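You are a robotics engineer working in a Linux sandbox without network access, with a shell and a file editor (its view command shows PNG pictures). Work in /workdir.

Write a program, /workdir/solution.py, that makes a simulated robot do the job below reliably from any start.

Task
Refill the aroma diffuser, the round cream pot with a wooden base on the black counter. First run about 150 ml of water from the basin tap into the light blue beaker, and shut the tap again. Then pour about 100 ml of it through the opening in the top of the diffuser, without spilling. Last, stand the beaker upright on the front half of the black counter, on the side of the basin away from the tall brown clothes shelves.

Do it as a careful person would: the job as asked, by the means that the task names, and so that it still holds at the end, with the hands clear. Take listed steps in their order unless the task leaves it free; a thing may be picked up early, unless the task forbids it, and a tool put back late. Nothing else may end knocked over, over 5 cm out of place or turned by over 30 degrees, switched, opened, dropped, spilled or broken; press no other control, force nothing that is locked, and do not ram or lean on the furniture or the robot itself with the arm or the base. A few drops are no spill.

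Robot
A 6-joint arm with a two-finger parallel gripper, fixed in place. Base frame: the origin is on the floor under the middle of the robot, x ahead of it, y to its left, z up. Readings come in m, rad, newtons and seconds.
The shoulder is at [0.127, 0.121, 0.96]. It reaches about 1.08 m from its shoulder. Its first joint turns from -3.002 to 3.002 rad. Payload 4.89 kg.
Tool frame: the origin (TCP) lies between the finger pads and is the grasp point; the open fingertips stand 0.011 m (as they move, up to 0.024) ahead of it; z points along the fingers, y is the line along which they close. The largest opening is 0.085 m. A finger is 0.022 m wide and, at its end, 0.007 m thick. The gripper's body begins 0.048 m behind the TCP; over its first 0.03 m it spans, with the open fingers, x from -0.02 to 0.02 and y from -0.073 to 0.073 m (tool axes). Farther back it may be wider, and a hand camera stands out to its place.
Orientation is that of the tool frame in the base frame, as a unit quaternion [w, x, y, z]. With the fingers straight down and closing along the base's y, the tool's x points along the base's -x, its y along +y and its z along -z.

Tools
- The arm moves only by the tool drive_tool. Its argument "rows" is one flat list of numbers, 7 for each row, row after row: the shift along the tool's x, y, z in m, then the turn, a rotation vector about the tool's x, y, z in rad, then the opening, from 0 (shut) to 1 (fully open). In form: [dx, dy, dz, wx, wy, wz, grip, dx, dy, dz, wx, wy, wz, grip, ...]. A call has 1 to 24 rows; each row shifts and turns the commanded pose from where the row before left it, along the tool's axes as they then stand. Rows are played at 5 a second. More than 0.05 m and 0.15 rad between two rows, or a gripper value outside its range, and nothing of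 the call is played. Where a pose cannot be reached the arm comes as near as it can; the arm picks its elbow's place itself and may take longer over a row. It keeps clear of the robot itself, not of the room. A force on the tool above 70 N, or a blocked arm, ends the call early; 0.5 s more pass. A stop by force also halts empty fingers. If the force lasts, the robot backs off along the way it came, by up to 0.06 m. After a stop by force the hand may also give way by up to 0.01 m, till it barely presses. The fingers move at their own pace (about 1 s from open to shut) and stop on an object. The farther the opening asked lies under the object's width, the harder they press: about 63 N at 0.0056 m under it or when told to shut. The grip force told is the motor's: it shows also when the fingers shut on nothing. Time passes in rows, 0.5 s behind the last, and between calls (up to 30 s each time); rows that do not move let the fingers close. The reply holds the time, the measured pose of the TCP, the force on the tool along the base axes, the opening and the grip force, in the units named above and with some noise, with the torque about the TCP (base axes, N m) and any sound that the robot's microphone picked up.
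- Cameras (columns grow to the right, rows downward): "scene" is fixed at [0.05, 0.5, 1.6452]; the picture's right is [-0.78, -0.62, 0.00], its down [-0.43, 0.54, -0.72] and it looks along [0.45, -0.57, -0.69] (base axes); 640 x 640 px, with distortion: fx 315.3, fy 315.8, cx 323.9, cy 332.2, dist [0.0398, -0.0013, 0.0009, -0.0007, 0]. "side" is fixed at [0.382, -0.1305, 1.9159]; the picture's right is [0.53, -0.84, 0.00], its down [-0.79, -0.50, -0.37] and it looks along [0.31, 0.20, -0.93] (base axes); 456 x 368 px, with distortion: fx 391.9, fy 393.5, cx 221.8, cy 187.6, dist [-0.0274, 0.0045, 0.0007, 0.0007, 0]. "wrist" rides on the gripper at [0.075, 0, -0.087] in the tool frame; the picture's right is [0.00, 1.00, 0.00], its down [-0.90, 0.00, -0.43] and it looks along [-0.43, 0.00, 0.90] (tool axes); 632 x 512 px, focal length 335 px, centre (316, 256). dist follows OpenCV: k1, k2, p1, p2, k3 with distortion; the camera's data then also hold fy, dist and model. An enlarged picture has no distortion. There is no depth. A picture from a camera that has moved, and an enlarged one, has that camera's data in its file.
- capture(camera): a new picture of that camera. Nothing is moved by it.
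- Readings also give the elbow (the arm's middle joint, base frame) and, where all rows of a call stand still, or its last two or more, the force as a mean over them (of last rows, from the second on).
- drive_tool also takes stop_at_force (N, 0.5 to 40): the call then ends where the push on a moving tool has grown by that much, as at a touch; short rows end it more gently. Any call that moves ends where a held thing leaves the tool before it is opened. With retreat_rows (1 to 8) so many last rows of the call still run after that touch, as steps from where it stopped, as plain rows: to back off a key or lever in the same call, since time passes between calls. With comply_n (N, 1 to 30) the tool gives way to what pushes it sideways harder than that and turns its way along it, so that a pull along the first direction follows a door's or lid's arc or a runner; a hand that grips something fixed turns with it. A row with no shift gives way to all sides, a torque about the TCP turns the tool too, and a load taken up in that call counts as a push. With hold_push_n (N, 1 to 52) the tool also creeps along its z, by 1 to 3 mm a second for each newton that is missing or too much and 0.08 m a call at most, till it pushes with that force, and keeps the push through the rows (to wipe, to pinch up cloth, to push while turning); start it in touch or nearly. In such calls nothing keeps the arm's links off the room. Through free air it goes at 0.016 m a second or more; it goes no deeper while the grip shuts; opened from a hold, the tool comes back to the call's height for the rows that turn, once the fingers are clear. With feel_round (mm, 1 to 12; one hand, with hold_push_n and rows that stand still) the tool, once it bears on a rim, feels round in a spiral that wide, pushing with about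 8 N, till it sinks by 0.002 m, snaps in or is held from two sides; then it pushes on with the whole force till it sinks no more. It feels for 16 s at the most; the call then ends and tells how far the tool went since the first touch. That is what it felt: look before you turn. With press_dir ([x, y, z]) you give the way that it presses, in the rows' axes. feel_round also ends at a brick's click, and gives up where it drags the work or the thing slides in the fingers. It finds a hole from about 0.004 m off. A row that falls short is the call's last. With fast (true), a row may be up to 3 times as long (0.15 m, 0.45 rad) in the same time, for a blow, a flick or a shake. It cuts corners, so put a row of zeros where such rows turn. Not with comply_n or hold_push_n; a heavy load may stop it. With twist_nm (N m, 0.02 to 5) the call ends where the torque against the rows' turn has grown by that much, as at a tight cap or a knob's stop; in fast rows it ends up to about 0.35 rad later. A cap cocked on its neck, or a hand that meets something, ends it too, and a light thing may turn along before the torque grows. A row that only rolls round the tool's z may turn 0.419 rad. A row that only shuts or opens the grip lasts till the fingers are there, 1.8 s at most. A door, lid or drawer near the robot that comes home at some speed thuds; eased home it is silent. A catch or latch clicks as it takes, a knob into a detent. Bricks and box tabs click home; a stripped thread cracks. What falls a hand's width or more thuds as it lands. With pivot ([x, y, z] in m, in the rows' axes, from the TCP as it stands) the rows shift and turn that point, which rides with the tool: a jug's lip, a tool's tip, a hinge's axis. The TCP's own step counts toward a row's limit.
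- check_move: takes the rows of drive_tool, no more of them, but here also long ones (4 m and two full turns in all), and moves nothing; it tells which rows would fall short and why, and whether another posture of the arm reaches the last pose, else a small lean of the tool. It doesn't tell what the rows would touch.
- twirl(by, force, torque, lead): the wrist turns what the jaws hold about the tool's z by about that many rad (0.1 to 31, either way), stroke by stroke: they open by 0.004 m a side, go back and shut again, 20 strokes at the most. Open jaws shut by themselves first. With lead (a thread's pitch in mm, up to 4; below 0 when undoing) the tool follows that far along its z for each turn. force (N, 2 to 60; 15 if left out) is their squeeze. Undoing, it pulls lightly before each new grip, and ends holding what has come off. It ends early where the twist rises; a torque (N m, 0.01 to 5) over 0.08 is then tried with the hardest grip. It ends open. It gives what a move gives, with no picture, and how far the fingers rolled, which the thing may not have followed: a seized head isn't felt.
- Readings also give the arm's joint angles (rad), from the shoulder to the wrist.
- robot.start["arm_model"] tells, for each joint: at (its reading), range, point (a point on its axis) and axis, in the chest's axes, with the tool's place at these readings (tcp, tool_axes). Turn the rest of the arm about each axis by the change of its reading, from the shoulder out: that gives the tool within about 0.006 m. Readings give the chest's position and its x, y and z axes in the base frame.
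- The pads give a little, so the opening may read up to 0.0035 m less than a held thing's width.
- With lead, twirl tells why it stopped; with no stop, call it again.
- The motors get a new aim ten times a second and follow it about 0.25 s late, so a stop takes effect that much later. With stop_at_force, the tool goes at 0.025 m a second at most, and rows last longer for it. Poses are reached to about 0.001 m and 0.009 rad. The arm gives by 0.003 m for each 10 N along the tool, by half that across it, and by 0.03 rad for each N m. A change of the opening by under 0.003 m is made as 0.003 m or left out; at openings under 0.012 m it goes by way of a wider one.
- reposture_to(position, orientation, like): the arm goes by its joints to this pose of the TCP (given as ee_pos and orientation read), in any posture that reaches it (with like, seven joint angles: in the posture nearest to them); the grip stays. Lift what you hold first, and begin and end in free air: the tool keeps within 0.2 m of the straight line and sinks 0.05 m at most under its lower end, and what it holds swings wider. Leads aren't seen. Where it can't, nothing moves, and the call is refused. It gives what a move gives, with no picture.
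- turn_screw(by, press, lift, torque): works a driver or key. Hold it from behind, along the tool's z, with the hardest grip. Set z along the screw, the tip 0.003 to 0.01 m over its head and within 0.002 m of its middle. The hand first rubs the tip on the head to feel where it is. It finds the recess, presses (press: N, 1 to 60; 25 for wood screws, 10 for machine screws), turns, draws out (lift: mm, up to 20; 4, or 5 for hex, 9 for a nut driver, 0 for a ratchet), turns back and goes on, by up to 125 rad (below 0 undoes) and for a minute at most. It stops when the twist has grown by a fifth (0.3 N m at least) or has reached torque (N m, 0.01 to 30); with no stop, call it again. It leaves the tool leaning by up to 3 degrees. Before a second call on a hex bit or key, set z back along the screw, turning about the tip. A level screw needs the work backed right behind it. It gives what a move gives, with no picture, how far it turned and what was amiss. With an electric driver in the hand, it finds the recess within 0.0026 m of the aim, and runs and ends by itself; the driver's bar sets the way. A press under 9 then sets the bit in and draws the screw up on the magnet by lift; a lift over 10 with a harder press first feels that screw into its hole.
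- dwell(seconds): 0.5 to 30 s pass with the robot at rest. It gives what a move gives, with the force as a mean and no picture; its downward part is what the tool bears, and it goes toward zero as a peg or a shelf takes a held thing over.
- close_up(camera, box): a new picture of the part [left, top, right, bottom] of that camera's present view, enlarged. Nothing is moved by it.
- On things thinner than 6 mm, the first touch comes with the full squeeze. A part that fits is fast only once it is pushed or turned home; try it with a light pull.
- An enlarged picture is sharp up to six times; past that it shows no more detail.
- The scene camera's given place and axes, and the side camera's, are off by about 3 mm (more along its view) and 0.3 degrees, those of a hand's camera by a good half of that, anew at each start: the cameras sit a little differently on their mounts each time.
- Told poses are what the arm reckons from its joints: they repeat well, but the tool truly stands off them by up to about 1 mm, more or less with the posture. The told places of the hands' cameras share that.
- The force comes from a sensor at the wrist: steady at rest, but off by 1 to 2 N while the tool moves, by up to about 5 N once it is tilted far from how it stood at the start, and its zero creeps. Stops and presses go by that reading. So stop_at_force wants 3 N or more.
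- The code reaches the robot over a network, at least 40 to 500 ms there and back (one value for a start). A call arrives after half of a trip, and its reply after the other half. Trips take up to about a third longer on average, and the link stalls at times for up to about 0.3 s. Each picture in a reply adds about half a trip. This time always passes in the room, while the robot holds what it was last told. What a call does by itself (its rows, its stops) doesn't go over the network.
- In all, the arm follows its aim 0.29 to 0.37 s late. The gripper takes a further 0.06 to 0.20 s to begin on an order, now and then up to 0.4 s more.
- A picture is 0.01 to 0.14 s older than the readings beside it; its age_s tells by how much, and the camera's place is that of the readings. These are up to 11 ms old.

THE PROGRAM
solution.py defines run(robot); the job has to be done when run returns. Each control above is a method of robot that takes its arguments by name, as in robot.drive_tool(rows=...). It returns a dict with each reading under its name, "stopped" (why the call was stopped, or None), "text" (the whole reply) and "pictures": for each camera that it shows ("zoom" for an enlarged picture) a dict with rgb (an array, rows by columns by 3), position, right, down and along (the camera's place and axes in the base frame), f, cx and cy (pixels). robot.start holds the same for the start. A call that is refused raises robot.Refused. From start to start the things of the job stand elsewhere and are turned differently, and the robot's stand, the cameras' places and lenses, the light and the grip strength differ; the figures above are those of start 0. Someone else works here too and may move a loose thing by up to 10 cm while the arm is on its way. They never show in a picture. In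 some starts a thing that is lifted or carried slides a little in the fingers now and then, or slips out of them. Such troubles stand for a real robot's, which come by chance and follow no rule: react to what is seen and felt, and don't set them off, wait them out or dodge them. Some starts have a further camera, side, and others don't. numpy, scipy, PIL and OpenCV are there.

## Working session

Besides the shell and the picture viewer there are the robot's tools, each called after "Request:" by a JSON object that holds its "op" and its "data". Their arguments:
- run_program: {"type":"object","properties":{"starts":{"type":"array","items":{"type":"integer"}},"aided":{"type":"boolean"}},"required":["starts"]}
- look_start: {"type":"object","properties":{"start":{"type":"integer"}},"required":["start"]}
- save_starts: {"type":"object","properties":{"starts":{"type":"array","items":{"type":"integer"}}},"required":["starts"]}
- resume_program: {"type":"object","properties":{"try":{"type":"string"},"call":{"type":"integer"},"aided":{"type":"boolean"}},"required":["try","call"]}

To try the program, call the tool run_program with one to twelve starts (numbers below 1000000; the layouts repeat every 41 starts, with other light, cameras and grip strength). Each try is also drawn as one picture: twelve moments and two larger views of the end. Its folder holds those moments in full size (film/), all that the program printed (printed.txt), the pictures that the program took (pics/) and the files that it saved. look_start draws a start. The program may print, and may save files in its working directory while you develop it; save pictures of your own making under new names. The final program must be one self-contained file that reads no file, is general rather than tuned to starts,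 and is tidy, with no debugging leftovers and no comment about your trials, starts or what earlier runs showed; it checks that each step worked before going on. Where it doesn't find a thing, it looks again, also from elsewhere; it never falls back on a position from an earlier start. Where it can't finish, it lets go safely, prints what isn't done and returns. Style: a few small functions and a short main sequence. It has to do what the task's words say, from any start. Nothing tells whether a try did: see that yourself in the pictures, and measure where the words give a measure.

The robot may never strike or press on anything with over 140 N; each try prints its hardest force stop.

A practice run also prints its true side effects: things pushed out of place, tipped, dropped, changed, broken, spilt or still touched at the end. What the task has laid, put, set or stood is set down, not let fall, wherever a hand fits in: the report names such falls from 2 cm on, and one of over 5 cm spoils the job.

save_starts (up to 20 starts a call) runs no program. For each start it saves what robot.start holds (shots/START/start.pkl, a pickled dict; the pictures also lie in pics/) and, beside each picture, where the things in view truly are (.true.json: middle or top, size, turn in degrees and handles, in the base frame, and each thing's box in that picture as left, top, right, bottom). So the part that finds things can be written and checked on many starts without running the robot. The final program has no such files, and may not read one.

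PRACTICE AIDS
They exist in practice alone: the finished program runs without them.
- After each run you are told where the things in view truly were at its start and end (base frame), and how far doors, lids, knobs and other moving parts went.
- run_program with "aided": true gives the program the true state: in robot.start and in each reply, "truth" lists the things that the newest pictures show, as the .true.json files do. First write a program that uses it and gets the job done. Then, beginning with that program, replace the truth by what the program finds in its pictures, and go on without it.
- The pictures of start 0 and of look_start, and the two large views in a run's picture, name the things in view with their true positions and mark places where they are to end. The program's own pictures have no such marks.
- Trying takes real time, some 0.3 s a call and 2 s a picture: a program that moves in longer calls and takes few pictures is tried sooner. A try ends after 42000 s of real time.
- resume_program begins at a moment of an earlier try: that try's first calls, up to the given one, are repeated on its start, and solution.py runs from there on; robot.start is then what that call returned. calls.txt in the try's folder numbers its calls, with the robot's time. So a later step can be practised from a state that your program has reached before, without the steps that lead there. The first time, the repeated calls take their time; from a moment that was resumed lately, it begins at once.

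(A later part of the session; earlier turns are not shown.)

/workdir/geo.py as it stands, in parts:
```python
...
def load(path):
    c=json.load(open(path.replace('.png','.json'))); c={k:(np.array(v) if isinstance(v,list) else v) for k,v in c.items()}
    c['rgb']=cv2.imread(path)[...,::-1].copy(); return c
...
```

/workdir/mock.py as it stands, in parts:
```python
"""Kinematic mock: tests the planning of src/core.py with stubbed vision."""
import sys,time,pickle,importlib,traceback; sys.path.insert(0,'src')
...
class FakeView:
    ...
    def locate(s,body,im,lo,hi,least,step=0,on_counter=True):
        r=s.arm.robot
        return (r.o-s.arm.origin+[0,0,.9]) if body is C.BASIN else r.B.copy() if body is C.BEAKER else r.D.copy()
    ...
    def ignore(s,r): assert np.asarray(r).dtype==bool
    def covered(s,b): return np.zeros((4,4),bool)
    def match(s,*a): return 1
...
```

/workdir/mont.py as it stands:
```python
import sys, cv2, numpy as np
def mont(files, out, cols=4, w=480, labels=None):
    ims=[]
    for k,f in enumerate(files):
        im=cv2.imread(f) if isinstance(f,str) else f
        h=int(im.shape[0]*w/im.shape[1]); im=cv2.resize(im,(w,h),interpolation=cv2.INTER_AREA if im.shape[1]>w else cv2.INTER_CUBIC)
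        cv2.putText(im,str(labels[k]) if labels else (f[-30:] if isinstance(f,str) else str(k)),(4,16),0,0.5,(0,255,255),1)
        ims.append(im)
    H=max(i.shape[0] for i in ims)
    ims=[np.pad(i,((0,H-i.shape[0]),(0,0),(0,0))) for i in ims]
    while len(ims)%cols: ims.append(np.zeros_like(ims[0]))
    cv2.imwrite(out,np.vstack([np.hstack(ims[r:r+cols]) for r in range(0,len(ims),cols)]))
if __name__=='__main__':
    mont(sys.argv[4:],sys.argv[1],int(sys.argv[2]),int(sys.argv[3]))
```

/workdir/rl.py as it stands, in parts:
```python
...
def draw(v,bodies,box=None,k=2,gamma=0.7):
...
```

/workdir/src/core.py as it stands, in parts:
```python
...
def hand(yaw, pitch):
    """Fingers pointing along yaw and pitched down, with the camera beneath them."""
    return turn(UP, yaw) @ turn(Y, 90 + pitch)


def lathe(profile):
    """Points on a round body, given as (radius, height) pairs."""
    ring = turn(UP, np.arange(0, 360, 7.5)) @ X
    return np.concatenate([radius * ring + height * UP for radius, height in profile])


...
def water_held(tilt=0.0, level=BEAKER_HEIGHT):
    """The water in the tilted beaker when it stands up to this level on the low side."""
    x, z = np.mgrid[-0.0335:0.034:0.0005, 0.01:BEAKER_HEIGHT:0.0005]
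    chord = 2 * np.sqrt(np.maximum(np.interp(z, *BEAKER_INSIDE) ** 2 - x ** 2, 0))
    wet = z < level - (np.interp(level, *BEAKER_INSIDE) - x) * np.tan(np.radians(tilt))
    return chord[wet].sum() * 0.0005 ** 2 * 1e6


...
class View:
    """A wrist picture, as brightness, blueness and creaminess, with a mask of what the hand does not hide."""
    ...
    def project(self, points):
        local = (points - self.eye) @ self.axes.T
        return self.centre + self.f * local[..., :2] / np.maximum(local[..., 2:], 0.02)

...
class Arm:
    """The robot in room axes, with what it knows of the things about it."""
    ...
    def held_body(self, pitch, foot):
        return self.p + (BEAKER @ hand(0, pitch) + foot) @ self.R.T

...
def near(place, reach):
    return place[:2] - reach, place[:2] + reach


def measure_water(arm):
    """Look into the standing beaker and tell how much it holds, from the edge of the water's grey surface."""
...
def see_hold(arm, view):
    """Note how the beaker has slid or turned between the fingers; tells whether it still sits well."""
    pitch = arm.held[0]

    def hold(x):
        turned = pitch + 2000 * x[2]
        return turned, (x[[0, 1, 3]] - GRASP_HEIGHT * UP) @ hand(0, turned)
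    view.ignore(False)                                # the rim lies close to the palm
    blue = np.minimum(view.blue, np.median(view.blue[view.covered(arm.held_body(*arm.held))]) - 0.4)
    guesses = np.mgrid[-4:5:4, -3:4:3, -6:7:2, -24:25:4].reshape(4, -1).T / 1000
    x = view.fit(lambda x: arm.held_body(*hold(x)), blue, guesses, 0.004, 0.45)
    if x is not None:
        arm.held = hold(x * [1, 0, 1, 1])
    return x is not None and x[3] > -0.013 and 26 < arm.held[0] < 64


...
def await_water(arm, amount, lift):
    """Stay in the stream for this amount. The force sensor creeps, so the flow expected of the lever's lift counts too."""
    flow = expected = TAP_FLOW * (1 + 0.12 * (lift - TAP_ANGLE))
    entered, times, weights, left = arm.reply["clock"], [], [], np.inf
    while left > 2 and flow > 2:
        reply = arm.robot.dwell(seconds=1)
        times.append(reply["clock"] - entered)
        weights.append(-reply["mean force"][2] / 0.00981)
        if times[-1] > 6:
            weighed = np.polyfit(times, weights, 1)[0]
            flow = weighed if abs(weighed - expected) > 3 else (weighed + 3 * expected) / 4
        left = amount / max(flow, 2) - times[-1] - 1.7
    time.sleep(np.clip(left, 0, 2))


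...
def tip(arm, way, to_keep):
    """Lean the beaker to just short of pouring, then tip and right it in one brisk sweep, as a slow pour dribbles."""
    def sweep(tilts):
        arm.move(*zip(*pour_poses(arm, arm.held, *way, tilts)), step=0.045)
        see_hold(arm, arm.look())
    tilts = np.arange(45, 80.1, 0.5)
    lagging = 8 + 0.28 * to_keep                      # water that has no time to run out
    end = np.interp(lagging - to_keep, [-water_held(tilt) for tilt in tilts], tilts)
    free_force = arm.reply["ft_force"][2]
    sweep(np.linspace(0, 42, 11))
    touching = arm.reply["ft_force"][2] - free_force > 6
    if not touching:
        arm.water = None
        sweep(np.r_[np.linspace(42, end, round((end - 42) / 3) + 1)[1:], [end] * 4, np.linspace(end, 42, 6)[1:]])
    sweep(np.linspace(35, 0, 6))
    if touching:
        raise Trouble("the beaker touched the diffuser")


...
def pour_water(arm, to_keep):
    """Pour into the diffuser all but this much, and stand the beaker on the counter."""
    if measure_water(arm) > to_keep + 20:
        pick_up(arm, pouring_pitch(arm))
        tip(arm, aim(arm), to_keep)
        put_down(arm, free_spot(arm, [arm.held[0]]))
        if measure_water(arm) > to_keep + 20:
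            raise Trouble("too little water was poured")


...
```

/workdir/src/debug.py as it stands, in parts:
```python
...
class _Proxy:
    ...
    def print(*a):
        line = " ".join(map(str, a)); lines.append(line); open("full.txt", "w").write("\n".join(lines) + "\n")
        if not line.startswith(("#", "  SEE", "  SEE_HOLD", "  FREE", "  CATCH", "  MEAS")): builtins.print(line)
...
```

View /workdir/runs/019_start132/film.png

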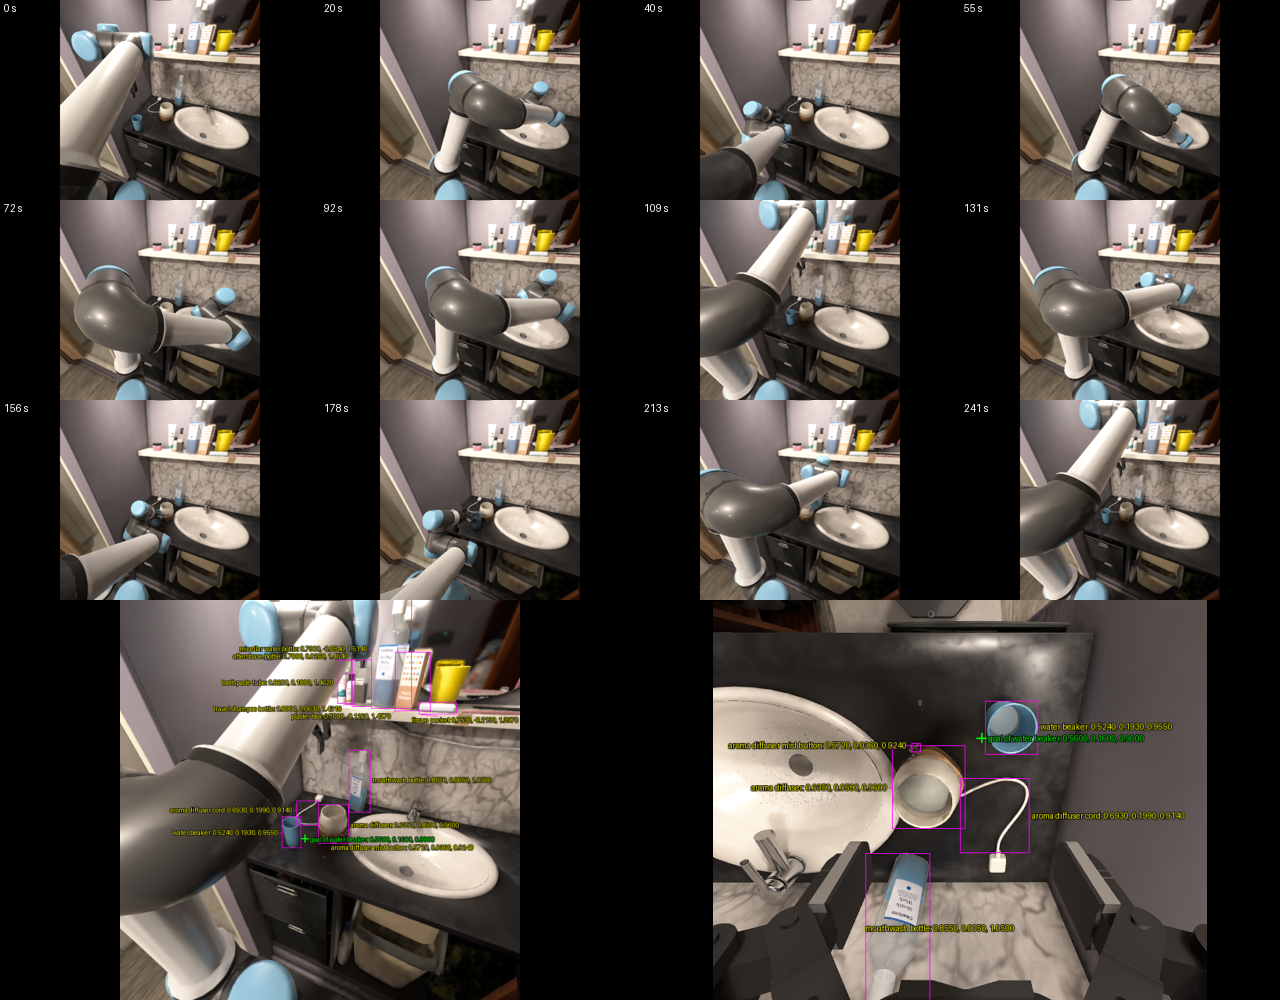

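```bash
cd /workdir; cat runs/019_start132/pics/081_wrist.json; cat > t20.py <<'E'
"""Replay the pictures of a run made with the plain program."""
from rl import *
import types,os
UP=C.UP
_refine=C.View.refine
def r2(s,*a):
    x,q=_refine(s,*a); s.q=max(getattr(s,'q',-9),q); return x,q
C.View.refine=r2
def pics(run):
    F=sorted(glob.glob(f'runs/{run}/pics/*_wrist.png')); p0=load(F[0])
    Rc=lambda p:np.array([p['right'],p['down'],p['along']]).T
    ct=np.array([[0,1,0],[-0.9026,0,-0.4305],[-0.4305,0,0.9026]]).T
    R0=C.hand(0,90); ct=R0.T@Rc(p0)
    for f in F[1:]:
        p=load(f); R=Rc(p)@ct.T; v=C.View(p,np.zeros(3)); v.rgb=p['rgb']
        yield os.path.basename(f)[:3],p['position']-R@[0.075,0,-0.087],R,v
if __name__=='__main__':
  for run in sys.argv[1:]:
    ims=[];lab=[]
    for n,p,R,v in pics(run):
        pitch=-np.degrees(np.arcsin(R[2,2].clip(-1,1)))
        if pitch>88 and abs(p[2]-1.1)<0.005:
            b=p-0.012*R[:,0]; foot=v.locate(C.BEAKER,v.blue,*C.near(b,0.016),0.6,on_counter=False)
            v.ignore(v.palm|~v.covered(C.lathe([(0.031,0.11)])+foot)); L=np.arange(0.01,0.1,0.00025)
            disc=lambda h:C.lathe([(np.interp(h,*C.BEAKER_INSIDE),h)])+foot
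            S=[v.match(disc(h),-v.blue) for h in L]; h=L[np.argmax(S)]; ml=C.water_held(level=h)
            print(run,n,'water',round(ml),round(max(S),2)); c=v.project(foot+0.07*UP)
            ims.append(draw(v,[disc(h)],(c[0]-100,c[1]-100,c[0]+100,c[1]+100))); lab.append(f'{run[4:]} {n} {ml:.0f}')
    sys.modules[__name__].__dict__.setdefault('ALL',[]).extend(zip(ims,lab))
  mont([a for a,b in ALL],'/tmp/s.png',4,380,[b for a,b in ALL])
E
python3 t20.py 019_start132 019_start133 019_start123
```

```text
{"position": [0.4399, 0.155, 1.1871], "right": [-0.0005, 1.0, 0.0013], "down": [0.9046, -0.0001, 0.4261], "along": [0.4261, 0.0014, -0.9046], "f": 334.6, "cx": 316.0, "cy": 256.0, "age_s": 0.072}019_start132 081 water 151 0.84
019_start132 121 water 76 0.88
019_start132 164 water 54 0.93
019_start133 080 water 149 0.89
019_start133 120 water 81 0.93
019_start133 162 water 53 0.97
019_start123 082 water 149 0.89
019_start123 141 water 61 0.92
```

View /tmp/s.png

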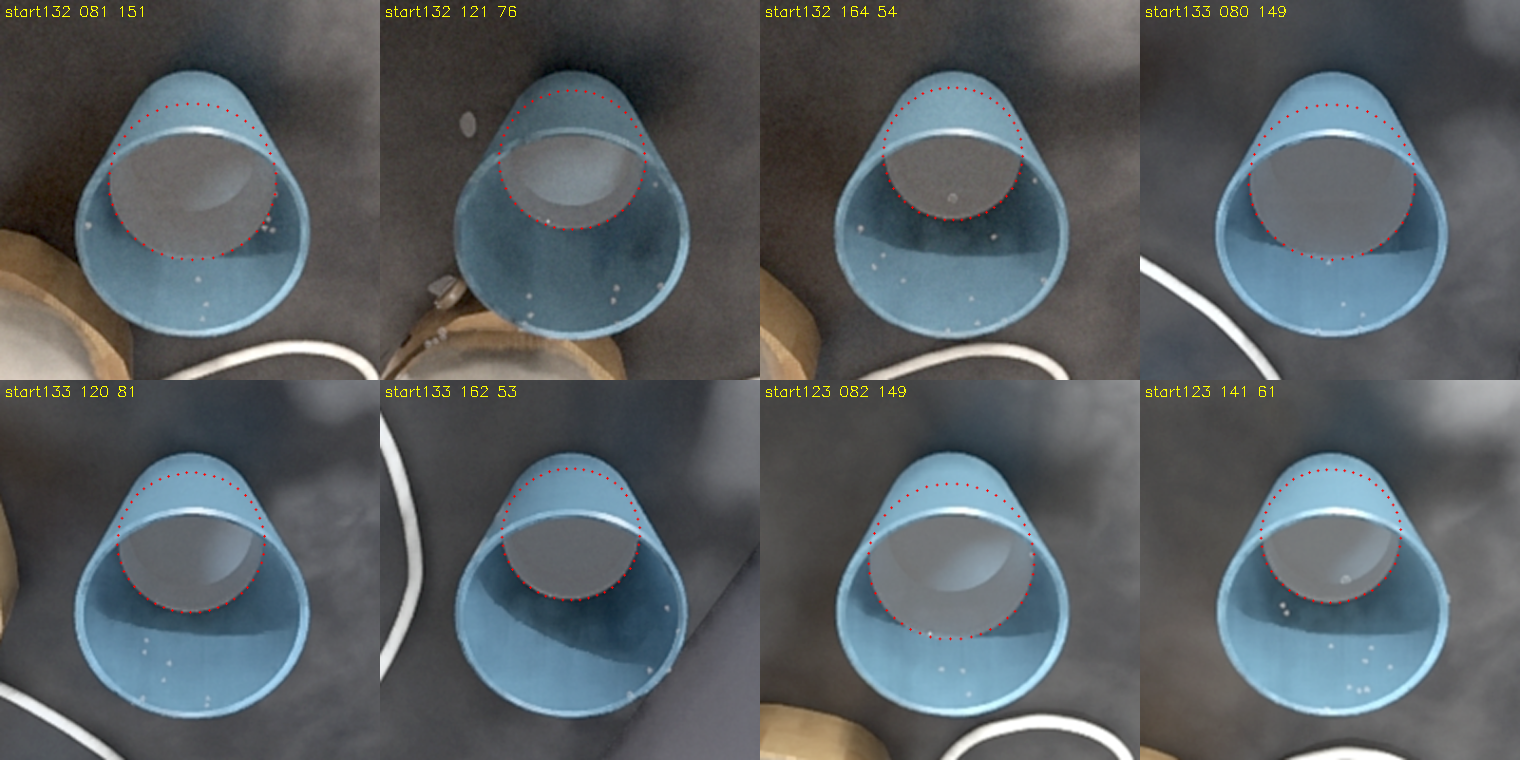

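```bash
cd /workdir; cat > t21.py <<'E'
from t20 import *
run=sys.argv[1]; lo,hi=int(sys.argv[2]),int(sys.argv[3]); held=None; ims=[];lab=[]
for n,p,R,v in pics(run):
    if not lo<=int(n)<=hi: continue
    pitch=-np.degrees(np.arcsin(R[2,2].clip(-1,1)))
    if held is None: held=(pitch,-C.GRASP_HEIGHT*UP@C.hand(0,pitch))
    arm=types.SimpleNamespace(p=p,R=R,held=held); arm.held_body=lambda pitch,foot:C.Arm.held_body(arm,pitch,foot)
    ok=C.see_hold(arm,v); held=arm.held; up=R@(UP@C.hand(0,held[0]))
    x=1000*(C.hand(0,held[0])@held[1]+C.GRASP_HEIGHT*UP)
    s=f'{n} pitch {held[0]:.1f} x {x[0]:.0f} z {x[2]:.0f} q {v.q:.2f} tilt {np.degrees(np.arccos(min(up[2],1))):.0f}'; print(s,p.round(3),ok)
    ims.append(draw(v,[arm.held_body(*held)],k=1)); lab.append(s)
mont(ims,sys.argv[4],4,470,lab)
E
python3 t21.py 019_start132 92 112 /tmp/s.png;  python3 t21.py 019_start133 90 112 /tmp/s2.png; sed -n 66,92p runs/019_start132/calls.txt
```

```text
092 pitch 35.2 x 0 z 1 q 0.79 tilt 0 [0.525 0.156 1.135] True
095 pitch 35.0 x 1 z 0 q 0.76 tilt 0 [0.634 0.035 1.133] True
097 pitch 33.5 x 1 z 4 q 0.62 tilt 2 [ 0.44  -0.062  1.169] True
100 pitch 36.8 x 0 z 10 q 0.55 tilt 3 [0.63  0.034 1.129] True
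102 pitch 38.0 x -1 z 11 q 0.59 tilt 41 [0.624 0.017 1.099] True
105 pitch 45.4 x 3 z 11 q 0.61 tilt 34 [0.623 0.018 1.097] True
107 pitch 47.2 x 4 z 9 q 0.59 tilt 2 [0.627 0.027 1.12 ] True
111 pitch 48.1 x 2 z 10 q 0.68 tilt 1 [0.501 0.094 1.008] True
091 pitch 34.4 x 2 z -0 q 0.78 tilt 0 [0.55  0.282 1.136] True
094 pitch 35.3 x 1 z -0 q 0.82 tilt 0 [0.495 0.12  1.134] True
096 pitch 34.6 x 2 z -0 q 0.76 tilt 1 [ 0.323 -0.006  1.168] True
099 pitch 33.6 x 3 z 2 q 0.71 tilt 2 [0.494 0.121 1.135] True
101 pitch 32.1 x 3 z 3 q 0.72 tilt 43 [0.485 0.12  1.107] True
104 pitch 36.9 x 4 z 3 q 0.85 tilt 38 [0.484 0.119 1.106] True
106 pitch 37.9 x 4 z 3 q 0.78 tilt 1 [0.491 0.12  1.131] True
109 pitch 38.3 x 4 z 3 q 0.66 tilt 0 [0.507 0.262 1.013] True
66 115.0 s capture
67 118.6 s drive_tool
68 118.8 s capture
69 122.3 s drive_tool
70 122.5 s capture
71 124.5 s drive_tool
72 126.9 s drive_tool
73 127.1 s capture
74 131.2 s drive_tool
75 131.4 s capture
76 134.8 s drive_tool
77 135.0 s capture
78 138.2 s drive_tool
79 138.3 s capture
80 142.0 s drive_tool
81 142.2 s capture
82 147.8 s drive_tool
83 147.9 s capture
84 150.6 s drive_tool
85 150.8 s capture
86 154.4 s drive_tool
87 156.4 s drive_tool
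88 156.6 s capture
89 158.4 s drive_tool
90 160.4 s drive_tool
91 161.8 s drive_tool
92 163.9 s drive_tool
```

View /tmp/s.png

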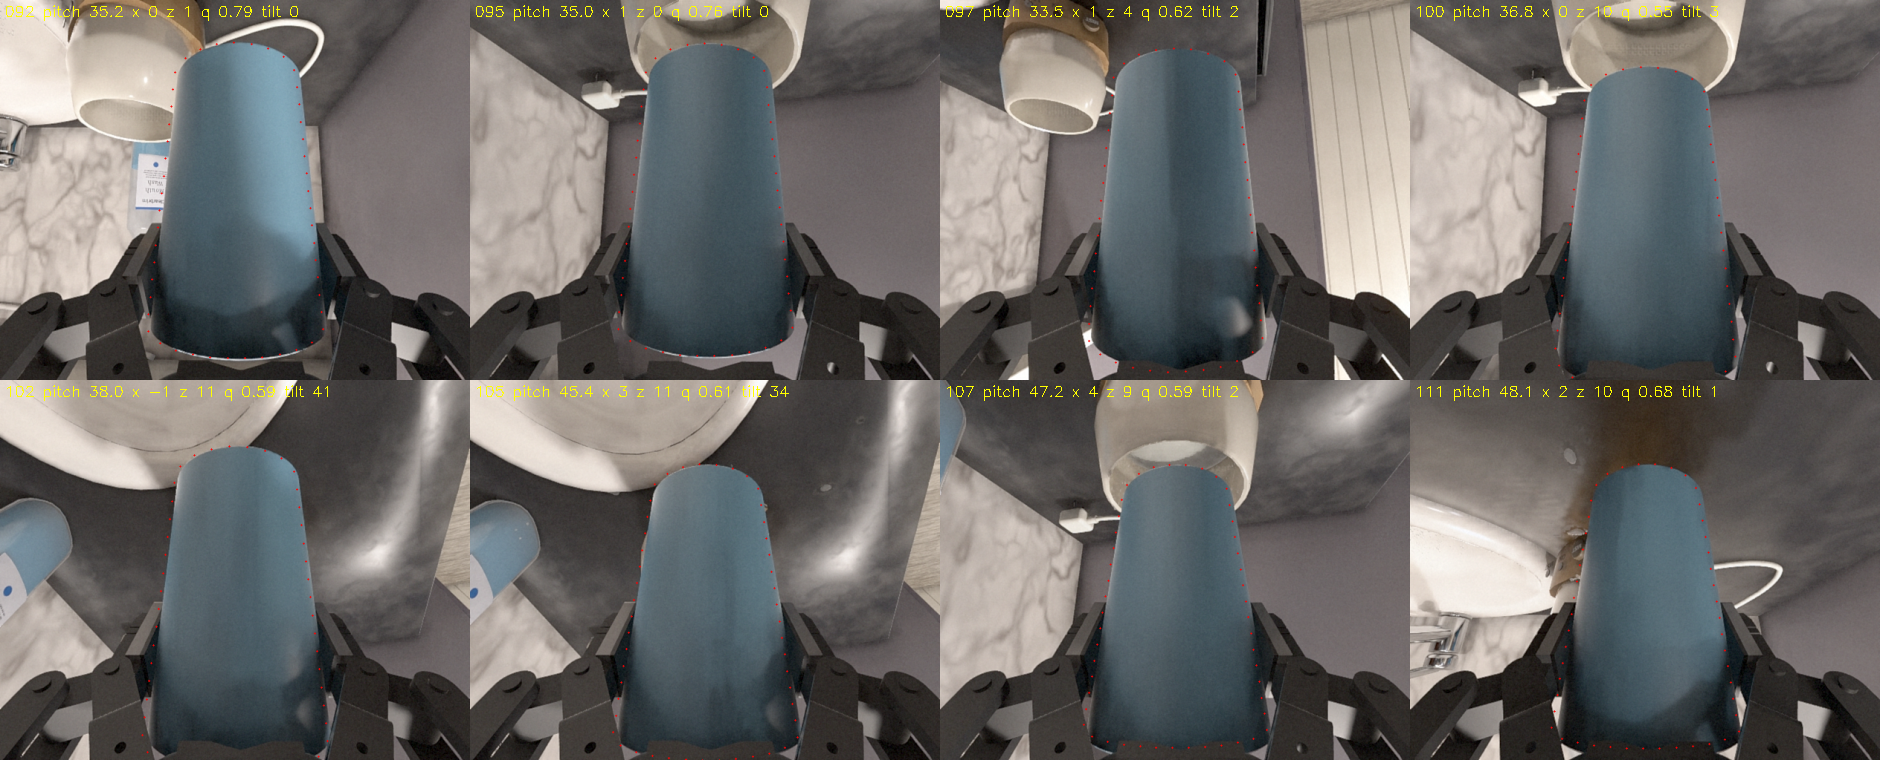

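View /tmp/s2.png

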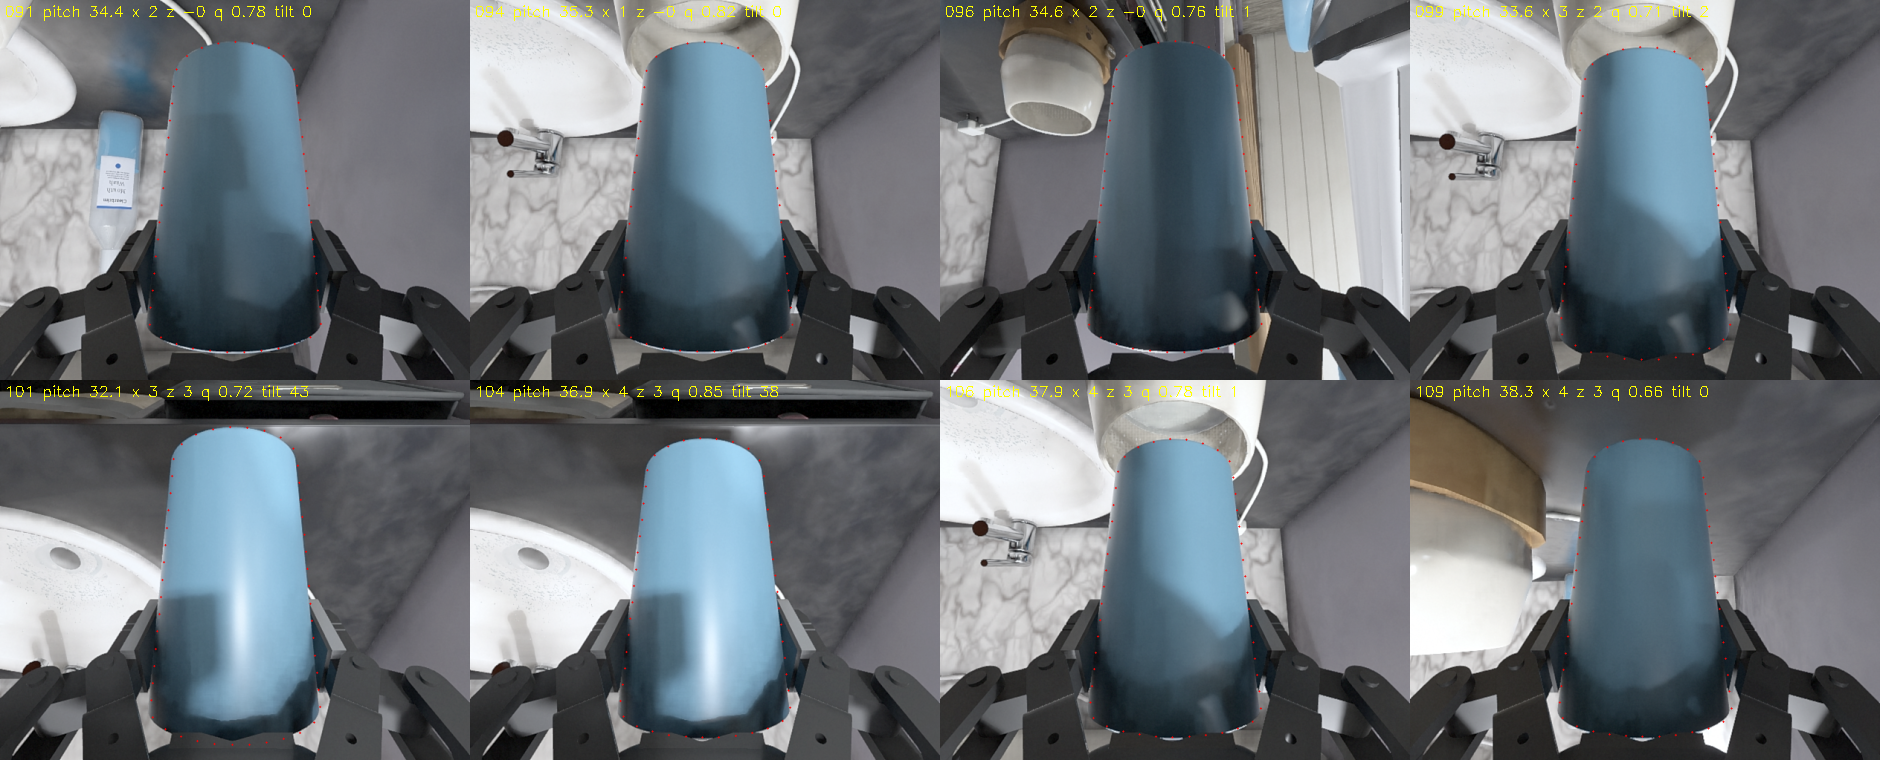

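```bash
cd /workdir; cp src/core.py src/core_019.py; python3 - <<'E'
s=open('src/core.py').read()
def rep(a,b,n=1):
    global s
    assert s.count(a)==n,a
    s=s.replace(a,b)
rep("    lagging = 8 + 0.28 * to_keep                      #","    lagging = 10 + 0.28 * to_keep                     #")
rep("measure_water(arm) > to_keep + 20","measure_water(arm) > to_keep + 15",2)
rep('''    blue = np.minimum(view.blue, np.median(view.blue[view.covered(arm.held_body(*arm.held))]) - 0.4)
''','''    own_blue = np.median(view.blue[view.covered(arm.held_body(*arm.held))])
    blue = np.minimum(view.blue, own_blue - 0.4)      # so that shading on the beaker does not count
''')
rep('''    """Stay in the stream for this amount. The force sensor creeps, so the flow expected of the lever's lift counts too."""''',
    '''    """Stay in the stream for this amount. The force sensor creeps, so the flow expected at this lift counts too."""''')
open('src/core.py','w').write(s)
E
OMP_NUM_THREADS=1 timeout 500 python3 mock.py | grep -c Done; cp src/core.py solution.py
```

```text
41
```

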